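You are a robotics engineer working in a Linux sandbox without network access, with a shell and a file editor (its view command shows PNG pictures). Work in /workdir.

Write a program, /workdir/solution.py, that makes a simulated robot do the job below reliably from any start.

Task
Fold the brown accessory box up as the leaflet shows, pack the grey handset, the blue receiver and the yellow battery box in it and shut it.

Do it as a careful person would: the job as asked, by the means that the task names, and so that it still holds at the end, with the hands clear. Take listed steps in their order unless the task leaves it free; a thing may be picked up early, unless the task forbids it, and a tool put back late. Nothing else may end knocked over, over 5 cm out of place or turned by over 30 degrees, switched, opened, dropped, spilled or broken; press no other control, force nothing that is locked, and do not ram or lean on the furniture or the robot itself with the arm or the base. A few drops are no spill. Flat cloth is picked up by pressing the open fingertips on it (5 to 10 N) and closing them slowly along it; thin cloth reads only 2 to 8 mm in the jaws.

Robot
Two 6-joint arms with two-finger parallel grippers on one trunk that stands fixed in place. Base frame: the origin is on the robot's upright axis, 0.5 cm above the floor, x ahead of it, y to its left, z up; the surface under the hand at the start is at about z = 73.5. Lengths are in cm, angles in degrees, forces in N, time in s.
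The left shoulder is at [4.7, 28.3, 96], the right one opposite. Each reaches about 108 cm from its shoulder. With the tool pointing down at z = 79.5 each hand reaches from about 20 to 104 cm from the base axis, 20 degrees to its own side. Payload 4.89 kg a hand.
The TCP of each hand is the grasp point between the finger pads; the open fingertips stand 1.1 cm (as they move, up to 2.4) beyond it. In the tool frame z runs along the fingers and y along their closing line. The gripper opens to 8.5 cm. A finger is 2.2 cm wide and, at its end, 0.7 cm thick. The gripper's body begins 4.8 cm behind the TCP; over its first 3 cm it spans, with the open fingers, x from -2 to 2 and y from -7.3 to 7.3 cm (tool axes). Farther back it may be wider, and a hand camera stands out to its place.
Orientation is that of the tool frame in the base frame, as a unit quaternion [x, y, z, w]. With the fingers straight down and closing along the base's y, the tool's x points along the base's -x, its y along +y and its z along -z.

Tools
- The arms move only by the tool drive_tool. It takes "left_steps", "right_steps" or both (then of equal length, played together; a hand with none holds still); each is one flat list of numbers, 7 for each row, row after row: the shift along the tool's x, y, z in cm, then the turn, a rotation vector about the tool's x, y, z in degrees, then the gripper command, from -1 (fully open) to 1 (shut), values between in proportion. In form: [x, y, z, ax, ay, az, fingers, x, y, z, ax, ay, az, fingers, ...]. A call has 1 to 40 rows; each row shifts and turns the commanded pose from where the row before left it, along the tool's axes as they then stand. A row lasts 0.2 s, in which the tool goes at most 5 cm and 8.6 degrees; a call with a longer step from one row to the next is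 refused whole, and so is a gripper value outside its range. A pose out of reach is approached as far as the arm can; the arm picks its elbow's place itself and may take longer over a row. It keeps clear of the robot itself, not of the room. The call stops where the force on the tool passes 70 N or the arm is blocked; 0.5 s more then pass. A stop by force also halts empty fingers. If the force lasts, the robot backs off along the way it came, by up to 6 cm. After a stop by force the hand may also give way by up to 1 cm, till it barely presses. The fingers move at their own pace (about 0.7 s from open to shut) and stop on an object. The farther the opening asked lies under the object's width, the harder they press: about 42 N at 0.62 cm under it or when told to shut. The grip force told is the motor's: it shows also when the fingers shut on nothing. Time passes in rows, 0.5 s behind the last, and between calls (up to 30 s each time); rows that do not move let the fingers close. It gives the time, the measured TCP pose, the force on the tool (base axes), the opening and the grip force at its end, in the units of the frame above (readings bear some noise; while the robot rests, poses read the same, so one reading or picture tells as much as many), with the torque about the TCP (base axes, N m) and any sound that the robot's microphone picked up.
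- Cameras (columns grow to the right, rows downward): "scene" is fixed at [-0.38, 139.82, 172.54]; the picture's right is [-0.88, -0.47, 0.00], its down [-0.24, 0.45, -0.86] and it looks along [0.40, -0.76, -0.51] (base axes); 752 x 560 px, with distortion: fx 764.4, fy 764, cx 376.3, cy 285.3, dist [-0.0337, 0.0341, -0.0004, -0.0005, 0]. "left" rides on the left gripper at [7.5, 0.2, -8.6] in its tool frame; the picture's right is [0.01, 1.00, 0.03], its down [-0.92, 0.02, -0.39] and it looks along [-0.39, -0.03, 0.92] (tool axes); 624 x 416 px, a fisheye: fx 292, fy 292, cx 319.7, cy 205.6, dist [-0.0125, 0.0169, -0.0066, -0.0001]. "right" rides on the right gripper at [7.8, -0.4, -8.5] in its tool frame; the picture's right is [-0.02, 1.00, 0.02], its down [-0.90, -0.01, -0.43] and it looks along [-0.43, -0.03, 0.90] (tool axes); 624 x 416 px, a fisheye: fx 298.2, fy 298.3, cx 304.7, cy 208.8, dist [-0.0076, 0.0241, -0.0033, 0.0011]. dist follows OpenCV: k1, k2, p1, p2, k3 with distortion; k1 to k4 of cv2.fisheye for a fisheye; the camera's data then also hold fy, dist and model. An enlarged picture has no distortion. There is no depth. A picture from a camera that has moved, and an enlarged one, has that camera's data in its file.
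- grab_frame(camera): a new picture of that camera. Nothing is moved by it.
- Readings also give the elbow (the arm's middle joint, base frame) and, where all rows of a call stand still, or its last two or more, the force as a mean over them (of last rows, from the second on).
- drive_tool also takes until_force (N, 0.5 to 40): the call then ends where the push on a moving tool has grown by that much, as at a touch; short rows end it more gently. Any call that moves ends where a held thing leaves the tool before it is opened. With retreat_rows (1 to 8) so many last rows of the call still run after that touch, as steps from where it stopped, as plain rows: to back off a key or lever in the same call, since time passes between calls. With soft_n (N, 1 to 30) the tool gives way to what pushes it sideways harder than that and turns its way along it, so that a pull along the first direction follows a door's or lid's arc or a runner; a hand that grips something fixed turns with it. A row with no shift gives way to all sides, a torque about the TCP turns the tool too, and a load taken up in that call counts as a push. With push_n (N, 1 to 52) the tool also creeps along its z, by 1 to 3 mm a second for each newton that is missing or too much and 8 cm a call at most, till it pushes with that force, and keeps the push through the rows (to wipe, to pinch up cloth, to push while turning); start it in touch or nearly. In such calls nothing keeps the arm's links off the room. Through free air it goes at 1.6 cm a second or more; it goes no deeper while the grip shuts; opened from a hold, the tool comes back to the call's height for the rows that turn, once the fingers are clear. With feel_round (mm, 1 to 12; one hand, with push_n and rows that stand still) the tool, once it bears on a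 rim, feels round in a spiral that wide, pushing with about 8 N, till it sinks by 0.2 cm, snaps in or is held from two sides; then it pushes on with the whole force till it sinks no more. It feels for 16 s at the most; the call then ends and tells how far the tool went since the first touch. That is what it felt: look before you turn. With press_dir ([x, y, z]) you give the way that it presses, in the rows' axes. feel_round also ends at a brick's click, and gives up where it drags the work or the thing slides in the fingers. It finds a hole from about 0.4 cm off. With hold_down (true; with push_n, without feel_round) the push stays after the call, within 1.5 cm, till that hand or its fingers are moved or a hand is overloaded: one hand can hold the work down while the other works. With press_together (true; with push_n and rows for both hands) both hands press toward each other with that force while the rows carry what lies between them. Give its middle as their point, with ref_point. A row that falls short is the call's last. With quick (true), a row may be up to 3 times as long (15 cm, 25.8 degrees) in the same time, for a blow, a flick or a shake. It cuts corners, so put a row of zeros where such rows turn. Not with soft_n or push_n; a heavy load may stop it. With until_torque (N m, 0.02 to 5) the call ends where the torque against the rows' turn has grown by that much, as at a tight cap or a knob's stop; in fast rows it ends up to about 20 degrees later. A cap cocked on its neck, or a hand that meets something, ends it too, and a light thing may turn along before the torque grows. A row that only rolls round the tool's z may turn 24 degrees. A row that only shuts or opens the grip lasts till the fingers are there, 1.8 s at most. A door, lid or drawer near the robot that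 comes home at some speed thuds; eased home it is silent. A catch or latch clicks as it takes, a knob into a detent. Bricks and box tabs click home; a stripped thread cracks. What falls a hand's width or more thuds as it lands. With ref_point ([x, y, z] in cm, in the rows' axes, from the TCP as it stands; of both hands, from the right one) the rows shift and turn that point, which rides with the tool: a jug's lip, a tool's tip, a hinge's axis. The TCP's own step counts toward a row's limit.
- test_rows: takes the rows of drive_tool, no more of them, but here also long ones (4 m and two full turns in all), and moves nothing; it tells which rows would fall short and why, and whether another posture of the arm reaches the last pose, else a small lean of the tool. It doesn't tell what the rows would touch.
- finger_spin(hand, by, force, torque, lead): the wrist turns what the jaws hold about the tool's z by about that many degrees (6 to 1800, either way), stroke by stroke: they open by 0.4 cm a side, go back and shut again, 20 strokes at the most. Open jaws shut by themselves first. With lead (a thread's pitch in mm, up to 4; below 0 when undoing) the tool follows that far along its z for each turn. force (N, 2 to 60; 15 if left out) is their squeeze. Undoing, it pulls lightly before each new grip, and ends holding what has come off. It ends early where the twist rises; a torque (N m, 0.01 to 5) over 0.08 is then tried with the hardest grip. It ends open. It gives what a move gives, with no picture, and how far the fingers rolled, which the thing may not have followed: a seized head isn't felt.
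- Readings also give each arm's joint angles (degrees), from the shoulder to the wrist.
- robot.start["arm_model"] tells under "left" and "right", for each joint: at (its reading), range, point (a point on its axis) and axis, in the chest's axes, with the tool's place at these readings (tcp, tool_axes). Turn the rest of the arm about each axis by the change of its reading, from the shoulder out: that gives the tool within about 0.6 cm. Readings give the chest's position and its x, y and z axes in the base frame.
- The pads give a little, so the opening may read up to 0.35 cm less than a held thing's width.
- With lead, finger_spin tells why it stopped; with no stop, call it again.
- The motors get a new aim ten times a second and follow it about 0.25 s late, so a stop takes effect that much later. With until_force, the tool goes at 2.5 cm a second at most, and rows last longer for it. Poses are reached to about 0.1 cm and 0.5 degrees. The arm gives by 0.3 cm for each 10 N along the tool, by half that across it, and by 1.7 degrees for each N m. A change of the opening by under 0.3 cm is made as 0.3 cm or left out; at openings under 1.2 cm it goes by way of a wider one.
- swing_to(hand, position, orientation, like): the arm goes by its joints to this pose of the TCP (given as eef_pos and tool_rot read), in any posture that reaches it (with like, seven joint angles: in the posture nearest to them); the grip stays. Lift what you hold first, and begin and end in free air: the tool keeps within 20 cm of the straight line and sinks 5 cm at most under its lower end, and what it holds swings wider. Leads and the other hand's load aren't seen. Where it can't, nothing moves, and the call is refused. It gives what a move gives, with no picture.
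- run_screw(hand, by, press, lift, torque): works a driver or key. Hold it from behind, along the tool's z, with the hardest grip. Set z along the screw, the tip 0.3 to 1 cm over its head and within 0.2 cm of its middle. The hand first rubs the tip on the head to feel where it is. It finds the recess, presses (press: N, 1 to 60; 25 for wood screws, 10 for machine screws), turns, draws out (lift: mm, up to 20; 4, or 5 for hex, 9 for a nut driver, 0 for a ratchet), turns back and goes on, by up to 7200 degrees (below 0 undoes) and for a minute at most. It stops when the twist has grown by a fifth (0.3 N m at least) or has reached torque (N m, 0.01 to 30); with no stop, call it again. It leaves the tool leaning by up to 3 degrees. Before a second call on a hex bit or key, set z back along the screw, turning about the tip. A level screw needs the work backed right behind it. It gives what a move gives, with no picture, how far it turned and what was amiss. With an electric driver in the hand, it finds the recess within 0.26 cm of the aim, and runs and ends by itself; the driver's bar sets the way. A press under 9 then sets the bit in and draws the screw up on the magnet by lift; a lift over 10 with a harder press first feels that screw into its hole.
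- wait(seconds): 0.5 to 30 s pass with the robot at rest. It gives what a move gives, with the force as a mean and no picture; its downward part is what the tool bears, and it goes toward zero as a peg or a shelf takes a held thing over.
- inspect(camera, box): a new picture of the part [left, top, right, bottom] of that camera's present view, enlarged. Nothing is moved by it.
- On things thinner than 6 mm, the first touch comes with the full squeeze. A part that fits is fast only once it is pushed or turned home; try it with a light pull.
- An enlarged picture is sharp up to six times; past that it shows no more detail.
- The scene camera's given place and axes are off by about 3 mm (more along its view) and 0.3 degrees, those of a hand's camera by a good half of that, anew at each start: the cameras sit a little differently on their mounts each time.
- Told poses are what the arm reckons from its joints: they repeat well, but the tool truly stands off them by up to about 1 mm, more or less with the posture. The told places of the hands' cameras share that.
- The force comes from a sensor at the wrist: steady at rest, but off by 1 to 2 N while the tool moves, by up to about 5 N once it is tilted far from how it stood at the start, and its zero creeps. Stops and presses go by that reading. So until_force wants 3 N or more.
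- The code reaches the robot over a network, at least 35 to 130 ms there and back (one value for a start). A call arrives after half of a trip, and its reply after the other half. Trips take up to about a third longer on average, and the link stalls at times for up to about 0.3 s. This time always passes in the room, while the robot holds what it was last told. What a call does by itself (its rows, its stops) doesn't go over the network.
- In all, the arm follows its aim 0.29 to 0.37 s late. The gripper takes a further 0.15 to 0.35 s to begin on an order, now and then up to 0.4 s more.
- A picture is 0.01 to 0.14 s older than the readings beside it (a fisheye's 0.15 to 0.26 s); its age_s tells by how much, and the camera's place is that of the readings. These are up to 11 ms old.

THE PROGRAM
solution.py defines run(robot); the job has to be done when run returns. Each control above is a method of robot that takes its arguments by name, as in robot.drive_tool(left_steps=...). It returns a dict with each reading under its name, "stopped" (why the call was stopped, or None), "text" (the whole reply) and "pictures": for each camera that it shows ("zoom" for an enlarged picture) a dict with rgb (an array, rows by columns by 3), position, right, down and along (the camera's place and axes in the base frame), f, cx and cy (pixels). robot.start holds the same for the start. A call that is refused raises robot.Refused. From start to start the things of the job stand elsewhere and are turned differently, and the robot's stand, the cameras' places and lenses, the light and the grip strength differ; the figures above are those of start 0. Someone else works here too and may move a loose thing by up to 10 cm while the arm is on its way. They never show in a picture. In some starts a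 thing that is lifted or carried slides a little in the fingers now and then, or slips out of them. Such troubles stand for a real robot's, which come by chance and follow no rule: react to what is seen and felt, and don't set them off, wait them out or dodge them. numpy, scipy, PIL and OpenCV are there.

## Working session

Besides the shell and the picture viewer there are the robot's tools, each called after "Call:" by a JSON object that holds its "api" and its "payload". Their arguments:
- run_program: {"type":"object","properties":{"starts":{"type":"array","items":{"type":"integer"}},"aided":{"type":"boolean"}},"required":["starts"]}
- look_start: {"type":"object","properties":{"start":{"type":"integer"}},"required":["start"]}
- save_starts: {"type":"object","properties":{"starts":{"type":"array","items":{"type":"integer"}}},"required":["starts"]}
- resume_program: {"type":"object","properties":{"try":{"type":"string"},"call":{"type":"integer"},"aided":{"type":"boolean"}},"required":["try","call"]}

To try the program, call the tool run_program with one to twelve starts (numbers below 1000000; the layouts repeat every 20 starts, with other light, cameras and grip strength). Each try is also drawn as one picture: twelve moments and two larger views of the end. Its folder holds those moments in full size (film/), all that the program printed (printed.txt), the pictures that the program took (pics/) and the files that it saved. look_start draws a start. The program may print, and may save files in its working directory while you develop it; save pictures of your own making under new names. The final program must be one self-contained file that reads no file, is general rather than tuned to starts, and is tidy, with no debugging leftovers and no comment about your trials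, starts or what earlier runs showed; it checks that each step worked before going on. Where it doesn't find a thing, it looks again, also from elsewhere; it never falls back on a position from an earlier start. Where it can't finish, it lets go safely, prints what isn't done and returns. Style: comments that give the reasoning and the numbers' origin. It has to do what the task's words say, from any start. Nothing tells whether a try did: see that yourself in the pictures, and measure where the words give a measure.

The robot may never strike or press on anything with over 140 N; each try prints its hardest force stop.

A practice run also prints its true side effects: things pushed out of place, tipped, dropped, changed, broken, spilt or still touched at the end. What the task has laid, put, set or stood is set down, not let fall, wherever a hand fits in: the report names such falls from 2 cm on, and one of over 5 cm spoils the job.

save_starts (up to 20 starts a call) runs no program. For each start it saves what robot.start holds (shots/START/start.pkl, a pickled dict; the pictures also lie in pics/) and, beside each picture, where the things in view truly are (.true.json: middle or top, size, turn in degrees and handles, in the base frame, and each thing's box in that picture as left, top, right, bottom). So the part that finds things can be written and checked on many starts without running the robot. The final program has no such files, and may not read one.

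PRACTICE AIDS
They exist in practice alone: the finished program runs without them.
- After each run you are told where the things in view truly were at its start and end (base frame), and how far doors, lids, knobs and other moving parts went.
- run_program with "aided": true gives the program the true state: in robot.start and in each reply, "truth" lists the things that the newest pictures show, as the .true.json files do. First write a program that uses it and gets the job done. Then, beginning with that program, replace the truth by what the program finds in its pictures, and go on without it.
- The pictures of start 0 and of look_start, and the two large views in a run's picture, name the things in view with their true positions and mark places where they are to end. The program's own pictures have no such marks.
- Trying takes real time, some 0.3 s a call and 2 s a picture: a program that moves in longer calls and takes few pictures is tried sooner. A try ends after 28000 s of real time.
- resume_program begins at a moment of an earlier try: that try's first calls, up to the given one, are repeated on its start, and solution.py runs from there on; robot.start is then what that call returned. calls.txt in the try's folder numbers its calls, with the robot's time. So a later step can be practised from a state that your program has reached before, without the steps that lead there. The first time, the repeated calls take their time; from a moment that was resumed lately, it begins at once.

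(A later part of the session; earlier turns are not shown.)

```bash
cd /workdir; sed -n 361,720p dev/core3.py
```

```text
    # ----- Making room -----
    def slide(self, goal):
        """Slide the blank between the shut fingers of both hands, which stand on the table in two
        opposite notches of its outline. On its face they would have no more hold than the table has."""
        arms, box = self.arms, self.box
        frames = [box.toward(goal, part) for part in np.linspace(0, 1, 7)]

        def fingers(frame, side, gap):
            return {self.front: frame.pose((side * (9.45 + gap), -13.8 - gap, 0), -Z, -X, 0),
                    self.back: frame.pose((-side * (11.2 + 2 * gap), 13.4 + gap, 0), -Z, -X, 0)}

        def merit(side):
            way = [fingers(frame, side, 0.7) for frame in frames]
            points = np.array([[pose.p for pose in poses.values()] for poses in way])
            apart = abs(points[:, 0, 1] - points[:, 1, 1]).min()
            return (min(apart, 22) - 5 * lack(self.table.margin(points), 2) - 2 * lack(self.table.clearance(points), 9)
                    - 5 * max(overreach(*held) for poses in way for held in poses.items()))

        side = max((-1, 1), key=merit)
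        self.travel({hand: pose + Z for hand, pose in fingers(box, side, 0.7).items()}, check=True)
        arms.press(fingers(box, side, 0.7), 2.5)
        down = {hand: arms.aim[hand].p - pose.p for hand, pose in fingers(box, side, 0.7).items()}
        way = [fingers(frame, side, 0.15) for frame in frames] + [fingers(goal, side, 0.7)]
        arms.move({hand: [poses[hand] + down[hand] for poses in way] for hand in HANDS}, step=1.2, turn=4)
        self.box = goal

    def make_room(self):
        """Set aside the items that lie where the blank has to go, then slide it there."""
        for attempt in range(4):
            goal = working_place(self.table, self.items, self.box, 0.7 + attempt)
            settled = goal is self.box
            log('  goal', goal.origin, goal.yaw, in_the_way(self.items, self.box, goal))
            for name in in_the_way(self.items, self.box, goal):
                self.bring(name, lambda: parking_place(self.table, self.items, name, self.box, goal))
            if settled:
                self.place = goal
                return
            self.carefully(self.slide, goal)
            self.locate_box()
        raise Trouble("the blank could not be slid to where there is room to fold it")

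    # ----- Folding -----
    def hold_pose(self, hand, p):
        """The shut fingers on a point, leaning 30 degrees out of the other hand's way."""
        out = self.outward(hand)
        return self.box.pose(p + Z * 0.5, leaning(out, 30), out, 0)

    def hold(self, holder, y, force, hand, start):
        """One hand comes to hold the blank down at that y, the other to where its work starts."""
        touch = self.hold_pose(holder, vec(0, y, CARD))
        self.travel({holder: touch + Z * 0.8, hand: start}, check=True)
        self.arms.press({holder: touch}, force)

    def peel_pose(self, hand, p, out, width=8.5):
        """The open hand with one pad's lower edge at p, facing against out. It leans 4 degrees so
        that the card's edge rides up the pad rather than under it."""
        side = self.outward(hand) if out[0] else -X
        return self.box.pose(p, leaning(out, 4), side, width, finger=out)

    def peel_start(self, hand, hinge, out, length):
        return self.peel_pose(hand, hinge + out * (length + 0.8) + Z * 0.8, out)

    def peel(self, hand, hinge, out, length, angle, push=18):
        """Raise a flat panel by its cut edge. No finger fits under it, but a pad that presses on the
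        edge with 18 N has friction enough for the crease, which resists with about 13 N cm.
        Returns whether the edge was still felt at the top."""
        arms, box = self.arms, self.box
        inward, edge = box.axes @ -out, hinge * vec(1, 1, 0) + out * length
        beside, against = self.peel_pose(hand, edge + out * 0.8, out), self.peel_pose(hand, edge, out)
        arms.press({hand: beside}, 2.5)
        down = arms.aim[hand].p - beside.p
        arms.go(hand, against + down + arms.give(hand, inward * push * 0.8), step=0.6)
        # The blank creeps till the holding arm has taken up the push.
        for _ in range(4):
            missing = push + arms.force(hand) @ inward
            if -6 < missing < 1.5:
                break
            arms.go(hand, arms.aim[hand] + arms.give(hand, inward * min(missing + 2, 8)))
        if -arms.force(hand) @ inward < push / 2:
            return False
        # Where the edge was felt corrects where it was seen.
        slip = inward * ((arms.at(hand).p - against.p) @ inward)
        way = []
        for a in np.r_[0, 3, np.linspace(8, angle, 7)]:
            radial, tangent = out * cosd(a) + Z * sind(a), Z * cosd(a) - out * sind(a)
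            load = box.axes @ (tangent * 13 / length - radial * push)
            way.append(self.peel_pose(hand, hinge + radial * length - tangent * 0.1, out) + slip + arms.give(hand, load))
        arms.go(hand, *way, step=1.5)
        log('   down', down, 'slip', slip, 'F', arms.force(hand))
        return norm(arms.force(hand)) > 4

    def raise_panel(self, *panel, angle=75):
        for attempt in range(3):
            if attempt:
                log('  AGAIN peel')
                self.travel({panel[0]: self.peel_start(*panel)}, 5)
            if self.peel(*panel, angle):
                return True
        return False

    def crease(self, hand, hinge, out, length, angle, force, seconds):
        """Get the pad behind a peeled panel and bend it over to that angle. The card springs back
        to half of it, or to 0.6 of it after being held there for 5 s."""
        arms = self.arms
        width = 8.5 if out[0] else 3.5

        def pad(p):
            return self.peel_pose(hand, hinge + p, out, width)

        arms.go(hand, self.peel_pose(hand, hinge + out + Z * (length + 1.2), out),
                pad(out * (length + 1) + Z * (length + 0.5)), pad(out * (length + 0.8) + Z * 0.3), step=2.5)
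        way = [pad(out * (length * cosd(a) + 0.1) + Z * max(0.3, length * sind(a) - 1.3)) for a in (25, 45, 65, 85)]
        for a in np.linspace(100, angle, 4):
            radial, tangent = out * cosd(a) + Z * sind(a), Z * cosd(a) - out * sind(a)
            way.append(pad(radial * (length - 1.1) - tangent * CARD / 2)
                       + arms.give(hand, self.box.axes @ tangent * (force if a == angle else 4)))
        arms.go(hand, *way)
        if seconds:
            arms.wait(seconds)
        arms.go(hand, way[-2], way[-4], way[2], way[2] + Z * 3)

    def fold_sides(self, names):
        for name in names:
            out = PANELS[name][1]
            panel = self.front, out * SIDE_X + vec(0, -2.5, CARD / 2), out, WALL
            if name == names[0]:
                # The blank must not slide under the peel's push, so it is held with twice that.
                self.hold(self.back, 3.5, 40, self.front, self.peel_start(*panel))
            else:
                self.travel({self.front: self.peel_start(*panel)})
            self.raise_panel(*panel)
            self.crease(*panel, 160, 14, 5)
            # Pressed down that far, a side splays its two ears.
            self.folds.update({ear: -35 for ear in PANELS if PANELS[ear][0] == name})

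    def fold_ears(self, names):
        """Shut fingers sweep each ear round its upright crease to 150 degrees, 3 cm out from it."""
        holding = None
        for name in names:
            side, end = PANELS[PANELS[name][0]][1], PANELS[name][1]
            hand, holder = (self.back, self.front) if end[1] > 0 else (self.front, self.back)
            hinge, way = side * (SIDE_X + CARD / 2) + end * EAR_Y + Z, []
            for a in np.linspace(-55, 150, 11):
                along, behind = end * cosd(a) - side * sind(a), end * sind(a) + side * cosd(a)
                # How far the pair of fingers, pads or backs, stands out toward the ear.
                half = max(abs(behind) @ (0.7, 1.1, 0), abs(behind) @ (1.3, 0.7, 0))
                way.append(self.box.pose(hinge + along * 3.0 + behind * (half + CARD / 2), -Z, end, 0))
            if holder != holding:
                self.hold(holder, -3.5 * end[1], 15, hand, way[0])
                holding = holder
            else:
                self.travel({hand: way[0]})
            self.arms.go(hand, *way)
            self.arms.wait(4)
            self.arms.go(hand, *way[-2:-7:-1], way[-6] + Z * 5)

    def roll_front(self, names):
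        """Stand the front wall up, roll its inner half over the ears and press the tabs home."""
        arms, hand = self.arms, self.front
        hinge = vec(0, -LID_Y - TOP, CARD / 2)
        panel = hand, hinge, -Y, INNER

        def lead(y, z, lean, width=4.4):
            return self.box.pose((-4.5, y, z), leaning(-Y, lean), -X, width, finger=Y)

        if self.folds.get("front", 0) > 25:
            self.hold(self.back, 2.5, 30, hand, lead(-18.5, 6, 45, 0))
        else:
            self.hold(self.back, 2.5, 34, hand, self.peel_start(*panel))
            if not self.raise_panel(*panel, angle=82) and self.folds.get("inner", 0) < 25:
                raise Trouble("the front wall's edge would not come up")
            arms.go(hand, self.peel_pose(hand, hinge - Y + Z * (INNER + 1.5), -Y),
                    self.peel_pose(hand, hinge - Y * 10 + Z * (INNER + 1.5), -Y), lead(-18.5, 6, 45, 0))
            arms.await_fingers([hand])
        # Shut, leaning fingers get under the raised end and scoop the whole strip upright.
        arms.go(hand, lead(-18, 1.3, 45, 0))
        arms.go(hand, *[lead(-END_Y - 6.6 * cosd(a), CARD / 2 + 6.6 * sind(a), 45 + a / 10, 0 if a < 50 else 4.4)
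                        for a in (10, 25, 40, 55, 70, 85)])
        arms.await_fingers([hand])
        # One finger leads the inner half over and down while the other comes to back the outer half,
        # till the jaws pinch the double wall upright to its 0.95 cm.
        for stage in ((-7.0, 6.7, 55), (-5.9, 6.3, 54), (-5.2, 5.4, 42), (-4.8, 4.3, 34), (-5.0, 3.0, 19, 3.6),
                      (-5.9, 2.2, 9, 2.5), (-6.8, 1.9, 0, 1.55), (-7.4, 1.5, 0, 0.9)):
            arms.go(hand, lead(*stage))
            arms.await_fingers([hand])
        top = self.hold_pose(self.back, vec(6, -7.7, 4.0))
        self.travel({self.back: top + Z * 1.5})
        arms.tare(self.back)
        for force in (10, 20, 30, 40, 48):
            arms.go(self.back, top + arms.give(self.back, -force * Z), step=0.6)
        arms.go(self.back, top + Z * 3)
        arms.go(hand, arms.aim[hand].opened(3), arms.aim[hand].opened(3) + Z * 5)

    def fold_lid_edges(self, names):
        """The wings have to stand square to pass the sides. The flap is bent only till it rests at
        50 degrees: it then bears on the front wall from inside, and that holds the lid shut."""
        for name in names:
            out = PANELS[name][1]
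            hinge = vec(0, FLAP_Y, CARD / 2) if name == "flap" else out * WING_X + vec(0, 21, CARD / 2)
            panel = self.back, hinge, out, WING
            if name == names[0]:
                self.hold(self.front, 14 if name == "flap" else 17, 42, self.back, self.peel_start(*panel))
            else:
                self.travel({self.back: self.peel_start(*panel)})
            self.raise_panel(*panel)
            self.crease(*panel, *((100, 5, 0) if name == "flap" else (165, 5, 5)))

    # ----- Shutting -----
    def raise_lid(self):
        """Lift the lid by its near wing, then push it over from behind so that the creases take a set.
        The tray would tip up with it, so the other hand bears on the far wall."""
        arms, box, hand = self.arms, self.box, self.back
        foot = vec(0, END_Y, CARD / 2)

        def on_wing(angle, width):
            back, lid = rot(X, angle), rot(X, angle * 1.25)
            p = foot + back @ Y * WALL + lid @ vec(-WING_X, 9.5, 1.3)
            return box.pose(p, lid @ leaning(Y, 45), lid @ -Y, width)

        def behind(hinge, r, a, lean):
            """The shut fingers' leading edge on the lid's outer face, r from the hinge."""
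            p = hinge + rot(X, a) @ vec(0, r, -CARD / 2)
            edge = 1.1 * vec(0, cosd(lean), -sind(lean)) * np.clip((180 - a - lean) / 20, -1, 1)
            return box.pose(p + edge, leaning(Y, lean), -Y, 0)

        rim = self.hold_pose(self.front, vec(SIDE_X, -2, WALL + CARD / 2))
        self.travel({hand: on_wing(0, 3), self.front: rim + Z}, check=True)
        arms.press({self.front: rim}, 12)
        arms.go(hand, on_wing(0, 0))
        arms.go(hand, *[on_wing(a, 0) for a in np.linspace(0, 60, 11)])
        arms.go(hand, *[on_wing(a, 0) for a in np.linspace(54, 30, 5)])
        arms.go(hand, on_wing(30, 3))
        arms.await_fingers([hand])
        arms.go(hand, on_wing(30, 3) + Z * 10)
        self.travel({hand: behind(foot, 23, 13, 55)}, 12)
        arms.go(hand, behind(foot, 17.5, 15, 55))
        arms.go(hand, *[behind(foot, 17.5, a, 55) for a in (35, 50, 65, 80, 95)],
                *[behind(foot + Z * WALL, 13, a, 50) for a in (110, 125)], step=2.5)
        arms.wait(4)
        arms.go(hand, *[behind(foot, 17, a, 55) for a in (100, 85, 70, 50)], behind(foot, 24, 45, 55))

    def tuck(self):
        """One open hand takes the lid down with one finger and keeps the back wall upright with the
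        other; the second hand pushes the flap in behind the front wall. The lid's angle counts from
        lying open (0) to shut (180)."""
        arms, box, hand = self.arms, self.box, self.back
        hinge = vec(0, END_Y, CARD / 2 + WALL)

        def on_lid(a, r):
            return hinge + rot(X, a) @ vec(0, r, -CARD / 2)

        def upper(p, lean):
            return box.pose(p, leaning(Y, lean), -X, 8.5, finger=-Y)

        def clamp(a):
            low = vec(0, END_Y + CARD / 2 + 0.1, 3.5)
            p = min((on_lid(a, r) for r in np.arange(6, 9, 0.02)), key=lambda p: abs(norm(p - low) - 8.5))
            return upper(p, np.degrees(np.arcsin((p[2] - low[2]) / 8.5)))

        def facing(p):
            return box.pose(p - 1.1 * vec(0, cosd(40), sind(40)), leaning(-Y, 40), -Y, 0)

        def on_flap(a, flap, r=2.05):
            # Under the push the lid and the arms give way by 0.45 cm.
            return facing(hinge + rot(X, a) @ Y * LID + rot(X, a + flap) @ vec(0, r, -CARD / 2) + 0.45 * Y)

        # The front hand first stands before the box, which would else slide off from the lid's push.
        stop, away = facing(vec(0, -END_Y - CARD / 2, 3.6)), box.axes @ -Y
        self.hover({self.front: stop + away, hand: upper((0, 26, 18), 52)})
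        if not self.box_in_place(self.look([self.front])):
            raise Trouble("the box is no longer where it was")
        arms.move({self.front: [stop + away, stop], hand: [upper((0, 21, 13), 52), upper((0, 16, 10), 52)]})
        arms.go(hand, upper((0, 9, 11.3), 52), upper(on_lid(115, 7.8), 52))
        for a in (135, 150, 160):
            if arms.go(hand, clamp(a), until_force=12):
                raise Trouble("a wing caught on a side wall")
        arms.go(self.front, stop + away * 3, stop + away * 3 + Z * 5)
        for flap in (50, 70, 88, 103):
            arms.go(self.front, on_flap(162, flap))
        for a, flap in ((163, 103), (166, 102), (169, 101)):
            arms.move({hand: [clamp(a)], self.front: [on_flap(a, flap, 1.9 - (a - 163) / 12)]})
        arms.go(hand, clamp(172))
        arms.go(self.front, arms.aim[self.front] + away * 4)
        for a in (176, 179):
            arms.go(hand, clamp(a))
        arms.wait(5)
        arms.go(hand, clamp(178) + -away, clamp(178) + (Z * 8 - away), step=1)

    # ----- The job -----
    def get_ready(self):
        self.survey()
        for _ in range(3):
            self.locate_box()
            if self.carefully(self.feel_table):
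                return self.make_room()
        raise Trouble("the table's height could not be felt")

    def fold(self, step, wanted, slack):
        """Do a folding step, and again for the creases that are then seen to be short of their angle."""
        left = list(wanted)
        for _ in range(4):
            if norm(self.box.origin - self.place.origin) > 2.5:
                self.make_room()
            if self.carefully(step, left):
                self.folds.update(wanted)
            self.folds = {**dict.fromkeys(wanted, 0), **self.folds}
            self.locate_box(*wanted)
            left = [name for name in wanted if self.folds[name] < wanted[name] - slack]
            if not left:
                return
        raise Trouble("these would not stay folded: " + ", ".join(left))

    def pack(self, name):
        self.bring(name, lambda: Frame(*self.box.world((*PACKING[name][2], CARD)), wrap(self.box.yaw, 180)), True)

    def shut(self):
        self.locate_box()
        for _ in range(6):
            if self.lid_angle() < 40:
                if self.carefully(self.raise_lid):
                    self.folds.update(back=45, lid=15)
            elif self.carefully(self.tuck):
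                self.folds.update(back=87, lid=92, flap=88)
            self.folds = {"back": 0, "lid": 0, **self.folds}
            self.locate_box("back", "lid")
            if self.lid_angle() > 176:
                return
        raise Trouble("the lid would not stay shut")

    def steps(self):
        """In the leaflet's order."""
        ears = [f"{side} {end} ear" for end in ("front", "back") for side in ("far", "near")]
        return [("making room", self.get_ready),
                ("the sides", self.fold, self.fold_sides, {"near side": 90, "far side": 90}, 12),
                ("the ears", self.fold, self.fold_ears, dict.fromkeys(ears, 85), 30),
                ("the front wall", self.fold, self.roll_front, {"front": 90, "top": 90, "inner": 90}, 12),
                ("the lid's wings", self.fold, self.fold_lid_edges, {"far wing": 90, "near wing": 90}, 7),
                ("the lid's flap", self.fold, self.fold_lid_edges, {"flap": 45}, 22),
                *[("packing the " + name, self.pack, name) for name in ITEMS],
                ("shutting the box", self.shut)]

    def work(self):
        steps = self.steps()
        try:
            while steps:
                _, step, *arguments = steps[0]
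                step(*arguments)
                log('-- done', steps[0][0])
                del steps[0]
            print("The box is folded, packed and shut.")
        except (Trouble, self.robot.Refused) as trouble:
            print(f"Stopped: {trouble}. Not done: " + ", ".join(step[0] for step in steps) + ".")
            log('TROUBLE', trouble)
        try:
            self.let_go()
            self.stand_aside(*HANDS)
        except (Trouble, self.robot.Refused) as trouble:
            print("The hands could not be taken aside:", trouble)
```

```bash
cd /workdir; cat dev/aid.py dev/m4.py dev/m5.py dev/ed.py dev/off.py dev/t9.py dev/sum.sh dev/rng.sh dev/tk.py dev/mont.py
```

```text
# ======================= dev aids =======================
import json
from PIL import Image
np.set_printoptions(precision=2,suppress=True,linewidth=200)
def log(*a):
    with open('log.txt','a') as f: print(*a,file=f)
SHORT={'left side':'LS','right side':'RS','left front ear':'LF','right front ear':'RF','left back ear':'LB','right back ear':'RB','front wall':'FW','wall top':'WT','inner wall':'IW','back wall':'BW','lid':'LID','left lid wing':'LW','right lid wing':'RW','lid flap':'FL'}
class Spy:
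    """logs every call with the truth's changes"""
    def __init__(s,robot):
        s.r=robot; s.start=robot.start; s.Refused=robot.Refused; s.T={}; s.n=0; s.shown={}; s.note('start',{},robot.start)
    def note(s,name,kw,r):
        import traceback
        for t in r.get('truth') or []: s.T[t['name'].replace('brown accessory box','').strip() or 'box']=t
        with open('truth.jsonl','a') as f: f.write(json.dumps(dict(n=s.n,name=name,r={k:v for k,v in r.items() if k not in('pictures','arm_model')}),default=str)+'\n')
        cur={v:f"{v}{s.T[k]['now']+0.01:.0f}" for k,v in SHORT.items() if k in s.T}
        if 'box' in s.T: b=s.T['box']; cur['box']=f"box{b['centre']} y{b['yaw']:.0f} t{b['tilt']}"
        ch=' '.join(v for k,v in cur.items() if s.shown.get(k,k+'0')!=v and v!=k+'-0'); s.shown=cur
        who=[f.name for f in traceback.extract_stack() if f.name not in('note','call','go','move','wait','<lambda>')][-1]
        hs=[h for h in HANDS if h+'_steps' in kw] if name!='wait' else HANDS
        extra=r['text'].split('chest axes')[-1].split('\n',1)[1:] if 'chest axes' in r['text'] else []
        if name in('grab_frame','inspect') and not ch: return
        log(s.n,who if name=='drive_tool' else name,f"{r.get('t',0):.0f}s",*[f"{h[0]}F{r[h+'_force']} w{r[h+'_gripper_width']}".replace(', ',' ') for h in hs],ch,*[e[:250] for e in extra])
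    def __getattr__(s,name):
        def call(**kw):
            r=getattr(s.r,name)(**kw); s.n+=1; s.note(name,kw,r); return r
        return call
    def frame(s):
        b=s.T['box']; yaw=b['yaw']
        P=[(s.T[k]['pivot'][:2],v) for k,v in {'left side':(-8.65,0),'right side':(8.65,0),'front wall':(0,-8.15),'back wall':(0,8.15)}.items() if k in s.T]
        return Frame(b['centre'][0],b['centre'][1],(b['foot_top_z'][0]+b['centre'][2]-.15)/2,yaw,1 if abs(yaw)<90 else -1)
    def snap(s,name,P=None,rad=16,cam='scene'):
        c=s.grab_frame(camera=cam)['pictures'][cam]
        P=s.frame().world((0,0,2) if P is None else P); q=P-c['position']; d=q@c['along']
        u=c['f']*np.array([q@c['right'],q@c['down']])/d+[c['cx'],c['cy']]; d=rad*c['f']/d; H,W=c['rgb'].shape[:2]
        r=s.inspect(camera=cam,box=[int(max(0,u[0]-d*1.3)),int(max(0,u[1]-d)),int(min(W,u[0]+d*1.3)),int(min(H,u[1]+d))])
        Image.fromarray(r['pictures']['zoom']['rgb']).save(f'z_{s.n:03d}_{name}.png')
def dev(robot,f):
    spy=Spy(robot); job=Job(spy); job.box=spy.frame()
    for h in HANDS:
        if norm(job.arms.force(h))>15: job.arms.aim[h]+=job.arms.give(h,-job.arms.force(h))
    try: f(spy,job,job.arms)
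    except Trouble as e: log('TROUBLE',e); spy.snap('trouble')
import pickle,traceback
FULL={'handset':'grey handset','receiver':'blue receiver','battery box':'yellow battery box'}
class DevJob(Job):
    def __init__(s,robot):
        s.spy=Spy(robot); s.looks=[]; super().__init__(s.spy)
    def look(s,hands=HANDS):
        V=super().look(hands); who=[f.name for f in traceback.extract_stack() if f.name not in('look','travel','hold','<lambda>')][-1]
        s.looks.append(dict(n=s.spy.n,who=who,hands=list(hands),now={k:v for k,v in s.arms.now.items() if k not in('pictures','truth')},T=dict(s.spy.T),folds=dict(s.folds),z=s.z,tints=dict(s.tints),
            box=s.box and (*s.box.origin,s.box.yaw),items={k:(*f.origin,f.yaw) for k,f in s.items.items()}))
        pickle.dump(s.looks,open('looks.pkl','wb')); return V
    def err(s,tag):
        if 'box' in s.spy.T:
            t=s.spy.frame(); log(f'== {s.spy.n} {s.arms.now["t"]:.0f}s',tag,'at',t.origin[:2],t.yaw,'err',s.box.origin-t.origin,round(wrap(s.box.yaw-t.yaw),1),' '.join(f"{v}{s.spy.T[k]['now']:.0f}" for k,v in SHORT.items() if k in s.spy.T and abs(s.spy.T[k]['now'])>1))
        else: log(f'== {s.spy.n} {s.arms.now["t"]:.0f}s',tag,s.box.origin,round(s.box.yaw,1))
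    def locate_box(s,*a,**k):
        r=super().locate_box(*a,**k); s.err('located'); return r
def run(robot):
    job=DevJob(robot)
    try: job.work(); job.arms.wait(10); job.err('END')
    except Exception as e: log('TROUBLE Error',job.spy.n,traceback.format_exc())
def run(robot):
    def f(spy,job,arms):
        job.z=job.box.origin[2]; bk,fr=job.back,job.front; A=job.box.axes
        def rep(t): arms.wait(.5); log('   ',t,arms.now[bk+'_wrist_torque'],*[spy.T[k]['now'] for k in('back wall','lid','lid flap')])
        spy.snap('a',rad=12); spy.grab_frame(camera='left'); spy.grab_frame(camera='right')
        rep('start')
        arms.go(bk,arms.aim[bk]+A@Y*.4); rep('back+y')
        arms.go(bk,arms.aim[bk]+A@Y*-.4); rep('back')
        arms.go(fr,arms.aim[fr]+A@Z*-.4); rep('front down')
        arms.go(fr,arms.aim[fr]+A@Y*-3); rep('front away')
    dev(robot,f)
class Ed:
    def __init__(s,p): s.p='/workdir/dev/'+p; s.s=open(s.p).read()
    def rep(s,a,b,cnt=1):
        assert s.s.count(a)==cnt,(a,s.s.count(a)); s.s=s.s.replace(a,b)
    def body(s,start,end,new):
        i=s.s.index(start); j=s.s.index(end,i+1) if end else len(s.s); s.s=s.s[:i]+new+s.s[j:]
    def save(s): open(s.p,'w').write(s.s)
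# offline harness
import sys,pickle,time,glob,json,os; sys.path.insert(0,'/workdir/dev')
for f in sorted(glob.glob('/workdir/dev/core?.py')): exec(compile(open(f).read(),f,'exec'))
from PIL import Image
from lay import truth
np.set_printoptions(precision=2,suppress=True,linewidth=200)
FULL={'handset':'grey handset','receiver':'blue receiver','battery box':'yellow battery box'}
def pose_of(d,h): return Pose(d[h+'_eef_pos'],Rotation.from_quat(d[h+'_tool_rot']).as_matrix(),min(8.5,d[h+'_gripper_width']))
def start_views(s):
    d=pickle.load(open(f'/workdir/shots/{s}/start.pkl','rb')); V=[View(d['pictures'][h],pose_of(d,h),np.zeros(6)) for h in HANDS]
    return [v.sort(v.table_tint(74)) for v in V]
def draw(v,shapes,col=(255,0,0),sc=1,im=None):
    im=cv2.resize(v.picture['rgb'],None,fx=sc,fy=sc,interpolation=cv2.INTER_CUBIC) if im is None else im
    for sh in shapes:
        for f in faces(sh,(.5,)): cv2.polylines(im,[np.rint(((v.pixels(f)+.5)*sc-.5)*16).astype(np.int32)],True,col,1,cv2.LINE_AA,4)
    return im
def classes(v):
    C={'table':(0,110,0),'card':(170,100,40),'handset':(200,200,200),'receiver':(0,0,255),'battery box':(255,255,0)}
    return np.clip(sum(np.nan_to_num(v.share[k])[...,None]*np.array(c) for k,c in C.items()),0,255).astype(np.uint8)
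def show(ims,cols,sc=1):
    ims=list(ims)+[np.zeros_like(ims[0])]*(-len(ims)%cols)
    im=np.vstack([np.hstack(ims[i:i+cols]) for i in range(0,len(ims),cols)])
    Image.fromarray(cv2.resize(im,None,fx=sc,fy=sc,interpolation=cv2.INTER_AREA)).save('/tmp/a.png')
from rect import load
def looks(run):
    d=glob.glob(f'/workdir/runs/{run}')[0]; L=pickle.load(open(d+'/looks.pkl','rb'))
    P=[p[:-4] for p in sorted(glob.glob(d+'/pics/*.png')) if p.endswith(('left.png','right.png')) and not os.path.basename(p).startswith('000')]
    for l in L: l['pics']=[P.pop(0) for h in l['hands']]
    return L
def views_of(l,M=None): return [View(load(p),pose_of(l['now'],h),(M or l.get('mounts',{})).get(h,np.zeros(6))).sort(l['tints'][h]) for p,h in zip(l['pics'],l['hands'])]
def true_box(l):
    T=l['T']; b=T['box']; f=blank_frame(*b['centre'][:2],(b['foot_top_z'][0]+b['centre'][2]-.15)/2,b['yaw']); N={'left':'near','right':'far'} if f.mirror>0 else {'left':'far','right':'near'}
    folds={}
    for k,t in T.items():
        if 'now' in t:
            n={'front wall':'front','wall top':'top','inner wall':'inner','back wall':'back','lid flap':'flap'}.get(k,k).replace('lid wing','wing')
            folds[' '.join(N.get(w,w) for w in n.split())]=t['now']
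    return f,folds
def log(*a): print(*a)
from off import *
def exact(l):
    f,F=true_box(l); T=l['T']; P=[];Q=[]
    for k,v in {'left side':(-8.65,0),'right side':(8.65,0),'front wall':(0,-8.15),'back wall':(0,8.15)}.items():
        if k in T: P.append(v); Q.append(T[k]['pivot'][:2])
    return f,F
for run in sys.argv[1:]:
    L=looks(run); f,F=true_box(L[2]); V=sum([views_of(l) for l in L[:3]],[])
    def shape(p):
        for i,v in enumerate(V): v.remount(p[4+6*(i%2):][:6])
        return box_shape(Frame(*p[:4]),{})
    zf=L[-1]['z'] if len(L)>9 and run!='033_start11' else f.origin[2]+.08
    res={'raw':(None,zf)}
    for tag,z,sz in(('free',L[2]['z'],1),('felt',zf-.05,.03)):
        t0=time.time(); p,m=fit(V,'card',shape,[*f.origin[:2]+.2,z,f.yaw]+[0]*12,[1,1,sz,3]+[.2,.2,.35,.2,.2,.2]*2); res[tag]=(dict(zip(HANDS,(p[4:10],p[10:]))),p[2])
        print(run,tag,p[:3]-f.origin,round(m,2),p[4:10],p[10:],round(time.time()-t0,1))
    for tag,(M,z) in res.items():
        E=[];E1=[]
        for l in L[2:]:
            if l['who'] not in('look_at_box','feel_table','fold_sides','fold_ears','roll_front','fold_lid_edges'): continue
            f,F=true_box(l); W=views_of(l,M)
            p,m=fit(W,'card',lambda p:box_shape(Frame(p[0],p[1],z,p[2],f.mirror),F),(*f.origin[:2],f.yaw),(1,1,3)); (E if l['who']=='look_at_box' else E1).append([*(p[:2]-f.origin[:2]),m])
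            if len(E)>5: break
        print('    ',tag,np.mean(E,0),np.abs(E).max(0)[:2],'confirm',np.mean(E1,0),np.abs(E1).max(0)[:2])
cd /workdir; date; for d in $(ls -d runs/*|tail -${1:-1}); do echo "#### $d"; grep -v '^[0-9]' $d/log.txt | grep -E "${2:-.}" | cut -c1-230; done
awk -v a=$2 -v b=$3 '/^[0-9]/{n=$1} n>=a&&n<=b' /workdir/runs/$1/log.txt | sed -E 's/: the held thing left.*/ LEFT/; s/: the force on the tool changed.*/ TOUCH/' | cut -c1-190
from off import *
for run in sorted(glob.glob('/workdir/runs/'+sys.argv[1])):
    rows=[int(l.split()[0]) for l in open(run+'/log.txt') if l[0].isdigit() and ' tuck ' in l][:int(sys.argv[2])]
    if not rows: continue
    print(run[-11:]); T={}; z=None
    for l in open(run+'/truth.jsonl'):
        d=json.loads(l); r=d['r']
        for t in r.get('truth') or []: T[t['name'].replace('brown accessory box','').strip() or 'box']=t
        if d['n'] in rows:
            f,F=true_box({'T':T}); fr,bk=['right','left'][::f.mirror]
            cur=[np.array(r[k]) for k in(bk+'_force',bk+'_wrist_torque',fr+'_force')]
            if z is None: z=cur
            Fb,Tb,Ff=[(c-a)@f.axes for c,a in zip(cur,z)]; Tb*=100*f.mirror
            b=pose_of(r,bk); p=f.local(b.p); tips=sorted([f.local(b.tips+s*b.R[:,1]*4.25) for s in(-1,1)],key=lambda q:q[1])
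            if F['lid']>62 and rows.index(d['n'])%19<17: print(d['n'],'B%.1f L%.1f F%.0f W%.1f/%.1f S%.1f/%.1f'%tuple(F[k] for k in('back','lid','flap','near wing','far wing','near side','far side')),'Fb',Fb.round(1),'Tx%.0f Ty%.0f'%(Tb[0],Tb[1]),'up',tips[0][1:],'lo',tips[1][1:],'fr',f.local(pose_of(r,fr).tips)[1:],Ff[1:].round(1))
import sys
from PIL import Image, ImageDraw
cols=int(sys.argv[1]); sc=float(sys.argv[2]); fs=sys.argv[3:]
ims=[Image.open(f).convert('RGB') for f in fs]
w=int(max(i.width for i in ims)*sc); h=int(max(i.height for i in ims)*sc)
W=Image.new('RGB',(w*cols,h*((len(fs)+cols-1)//cols)))
for k,(i,f) in enumerate(zip(ims,fs)):
    i=i.resize((int(i.width*sc),int(i.height*sc)),Image.LANCZOS); ImageDraw.Draw(i).text((3,3),f[-40:],fill=(255,255,0))
    W.paste(i,(k%cols*w,k//cols*h))
W.save('/tmp/a.png')
```

```bash
cd /workdir; cp dev/core3.py dev/core3_v4.txt; rm -f /tmp/a.png; python3 dev/mont.py 2 1 runs/035_start14/z_002_a.png runs/035_start14/pics/*_left.png runs/035_start14/pics/*_right.png; ls runs/035_start14/pics | tail; cat runs/035_start14/log.txt; python3 dev/tk.py '033_start14' 19; python3 dev/tk.py '033_start7' 19
```

```text
403_scene.json
403_scene.png
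404_zoom.json
404_zoom.png
405_left.json
405_left.png
406_right.json
406_right.png
0 start 581s LF90 RF90 LB89 RB89 FW89 WT92 IW87 BW89 LID69 LW90 FL99 box[63.4, 7.7, 73.3] y179 t0
4 grab_frame 0s LS89 RW90
5 wait 582s lF[2.7 7.8 0.9] w0.0 rF[-0.1 -5.9 10.0] w8.64 
    start [0.76, 0.06, 0.08] 88.5 68.8 98.7
6 f 583s rF[-2.2 -4.3 9.6] w8.64 BW85 LID73 FL94
7 wait 584s lF[2.7 7.1 0.9] w0.0 rF[-2.1 -4.5 9.7] w8.64 BW84
    back+y [0.67, 0.03, 0.08] 84.4 73.1 93.9
8 f 586s rF[-0.3 -6.4 10.7] w8.64 BW88 LID70 FL98
9 wait 587s lF[3.0 7.5 0.9] w0.0 rF[-0.4 -6.3 10.8] w8.64 LID69
    back [0.66, 0.07, 0.09] 87.9 69.4 98.1
10 f 588s lF[1.5 6.6 1.0] w0.0 LID70 FL101
11 wait 589s lF[1.8 6.2 1.0] w0.0 rF[0.6 -4.7 9.2] w8.61 
    front down [0.49, 0.08, 0.1] 88.4 70.0 101.0
12 f 590s lF[1.3 2.5 0.5] w0.0 LB90 RB90 BW91 LID71 FL58
13 wait 591s lF[1.2 2.6 0.7] w0.0 rF[0.8 -2.1 0.6] w8.53 
    front away [0.3, 0.12, 0.09] 90.5 71.2 57.9
033_start14
348 B90.6 L67.7 F47 W90.3/90.2 S89.6/89.5 Fb [-0.1  0.7  0.8] Tx-8 Ty7 up [0.66 7.36] lo [8.33 3.71] fr [-9.27  3.05] [-0.6  0. ]
349 B90.6 L67.8 F47 W90.3/90.2 S89.6/89.4 Fb [ 0.7 -0.3  0.8] Tx-4 Ty13 up [0.65 7.34] lo [8.32 3.69] fr [-12.29   8.01] [0.1 0.3]
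350 B87.7 L68.5 F66 W90.3/90.2 S89.6/89.4 Fb [-1.6  3.5  5.9] Tx-36 Ty12 up [0.75 7.63] lo [8.41 3.94] fr [-8.86  7.4 ] [-5.   0.2]
351 B87.7 L68.8 F77 W90.3/90.2 S89.6/89.4 Fb [-1.4  2.8  5.6] Tx-14 Ty15 up [0.74 7.61] lo [8.4  3.93] fr [-8.4   6.85] [-3.4  0.8]
352 B87.6 L68.9 F88 W90.3/90.2 S89.6/89.4 Fb [-1.4  2.8  5.6] Tx-14 Ty13 up [0.74 7.61] lo [8.4  3.93] fr [-7.84  6.48] [-3.6  0.4]
353 B87.5 L68.8 F98 W90.3/90.2 S89.6/89.4 Fb [-1.2  3.   5.9] Tx-20 Ty16 up [0.75 7.62] lo [8.41 3.94] fr [-7.35  6.34] [-3.8  0. ]
354 B88.5 L68.8 F99 W90.3/90.2 S89.6/89.4 Fb [-0.7  3.2  9.5] Tx-47 Ty13 up [0.56 7.47] lo [8.35 4.07] fr [-7.39  6.07] [-4.1  0.6]
355 B88.9 L70.4 F99 W90.3/90.2 S89.6/89.4 Fb [-4.7  3.3 10.5] Tx-59 Ty12 up [0.36 7.2 ] lo [8.3  4.18] fr [-7.49  5.55] [-4.   0.1]
356 B88.0 L73.2 F98 W90.3/90.2 S89.6/89.4 Fb [-1.7  1.8 12. ] Tx-52 Ty14 up [0.21 6.9 ] lo [8.29 4.28] fr [-7.56  5.05] [-2.9  0.4]
357 B84.6 L76.7 F93 W90.3/90.1 S89.6/89.4 Fb [-0.2  0.7  2.1] Tx-1 Ty15 up [0.12 6.92] lo [8.29 4.59] fr [-7.59  5.06] [-1.4  0.5]
358 B84.6 L77.2 F92 W90.3/90.0 S89.6/89.4 Fb [-4.2 -0.6 21.1] Tx-53 Ty15 up [-0.07  6.76] lo [8.15 4.6 ] fr [-7.65  5.  ] [-7.  -0.2]
359 B90.6 L79.3 F53 W90.3/89.7 S89.6/89.4 Fb [0.8 0.3 6.7] Tx28 Ty9 up [0.11 5.9 ] lo [8.39 3.94] fr [-11.37   5.17] [0.4 0.1]
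360 B90.6 L83.1 F53 W90.3/89.7 S89.6/89.4 Fb [ 2.3 -0.1  7.6] Tx38 Ty11 up [-0.08  5.37] lo [8.31 4.03] fr [-11.39   5.16] [0.6 0.3]
/033_start7
310 B90.6 L69.8 F48 W89.9/93.3 S89.3/89.0 Fb [-0.7 -0.1  2.7] Tx13 Ty-9 up [0.48 7.19] lo [8.18 3.57] fr [-9.28  2.96] [0.1 0. ]
311 B90.6 L69.6 F48 W89.9/93.3 S89.3/89.0 Fb [-0.5  0.4  1.9] Tx13 Ty-12 up [0.5  7.23] lo [8.17 3.58] fr [-12.3    7.95] [0.3 0. ]
312 B90.1 L70.2 F62 W89.9/93.3 S89.3/89.0 Fb [-0.7  0.9  1.3] Tx16 Ty-11 up [0.5  7.22] lo [8.18 3.59] fr [-8.81  7.43] [-1.7  1.1]
313 B89.5 L71.6 F75 W89.9/93.3 S89.3/89.0 Fb [-1.   2.4  0.7] Tx19 Ty-13 up [0.53 7.19] lo [8.23 3.57] fr [-8.46  6.89] [-2.6  1.5]
314 B88.7 L72.7 F90 W89.9/93.3 S89.3/89.0 Fb [-1.2  3.6  0.7] Tx26 Ty-18 up [0.58 7.19] lo [8.28 3.57] fr [-7.94  6.54] [-4.2  2.2]
315 B88.2 L73.5 F102 W89.9/93.3 S89.3/89.0 Fb [-1.   4.3  0.5] Tx27 Ty-15 up [0.61 7.18] lo [8.31 3.58] fr [-7.48  6.32] [-4.6  2. ]
316 B88.6 L73.8 F105 W89.9/93.3 S89.3/89.0 Fb [-1.5  4.6  4.1] Tx8 Ty-12 up [0.41 6.95] lo [8.24 3.65] fr [-7.48  6.16] [-4.6  0.6]
317 B89.1 L75.5 F105 W89.9/93.3 S89.3/89.0 Fb [-0.9  3.7  3.9] Tx-4 Ty-13 up [0.25 6.63] lo [8.23 3.7 ] fr [-7.61  5.62] [-3.3  0.7]
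318 B89.2 L77.8 F104 W89.9/93.3 S89.3/89.0 Fb [-1.7  3.9  5.9] Tx8 Ty-6 up [0.1 6.3] lo [8.22 3.76] fr [-7.72  5.03] [-3.2  1.2]
319 B89.0 L79.9 F106 W89.9/93.3 S89.3/89.0 Fb [-2.6  4.3  7.8] Tx-4 Ty-10 up [0.11 6.01] lo [8.34 3.88] fr [-7.63  4.96] [-4.  1.]
320 B88.2 L82.5 F92 W89.9/93.3 S89.3/89.0 Fb [-1.2  2.   4.7] Tx14 Ty-12 up [0.14 5.79] lo [8.38 3.72] fr [-11.39   5.1 ] [0.4 0.3]
321 B88.3 L87.9 F91 W89.9/93.3 S89.3/89.0 Fb [-0.5  0.9  3.5] Tx16 Ty-12 up [-0.02  5.06] lo [8.34 3.52] fr [-11.33   5.13] [0.3 0.5]
322 B87.2 L91.3 F88 W89.9/93.3 S89.3/89.0 Fb [-0.1  1.6  4.5] Tx13 Ty-11 up [-0.02  4.69] lo [8.4  3.57] fr [-11.39   5.13] [0.7 0.7]
```

```bash
cd /workdir; rm -f /tmp/a.png; python3 dev/mont.py 2 1 runs/035_start14/z_002_a.png runs/035_start14/pics/405_left.png runs/035_start14/pics/406_right.png
```

```text
(no output)
```

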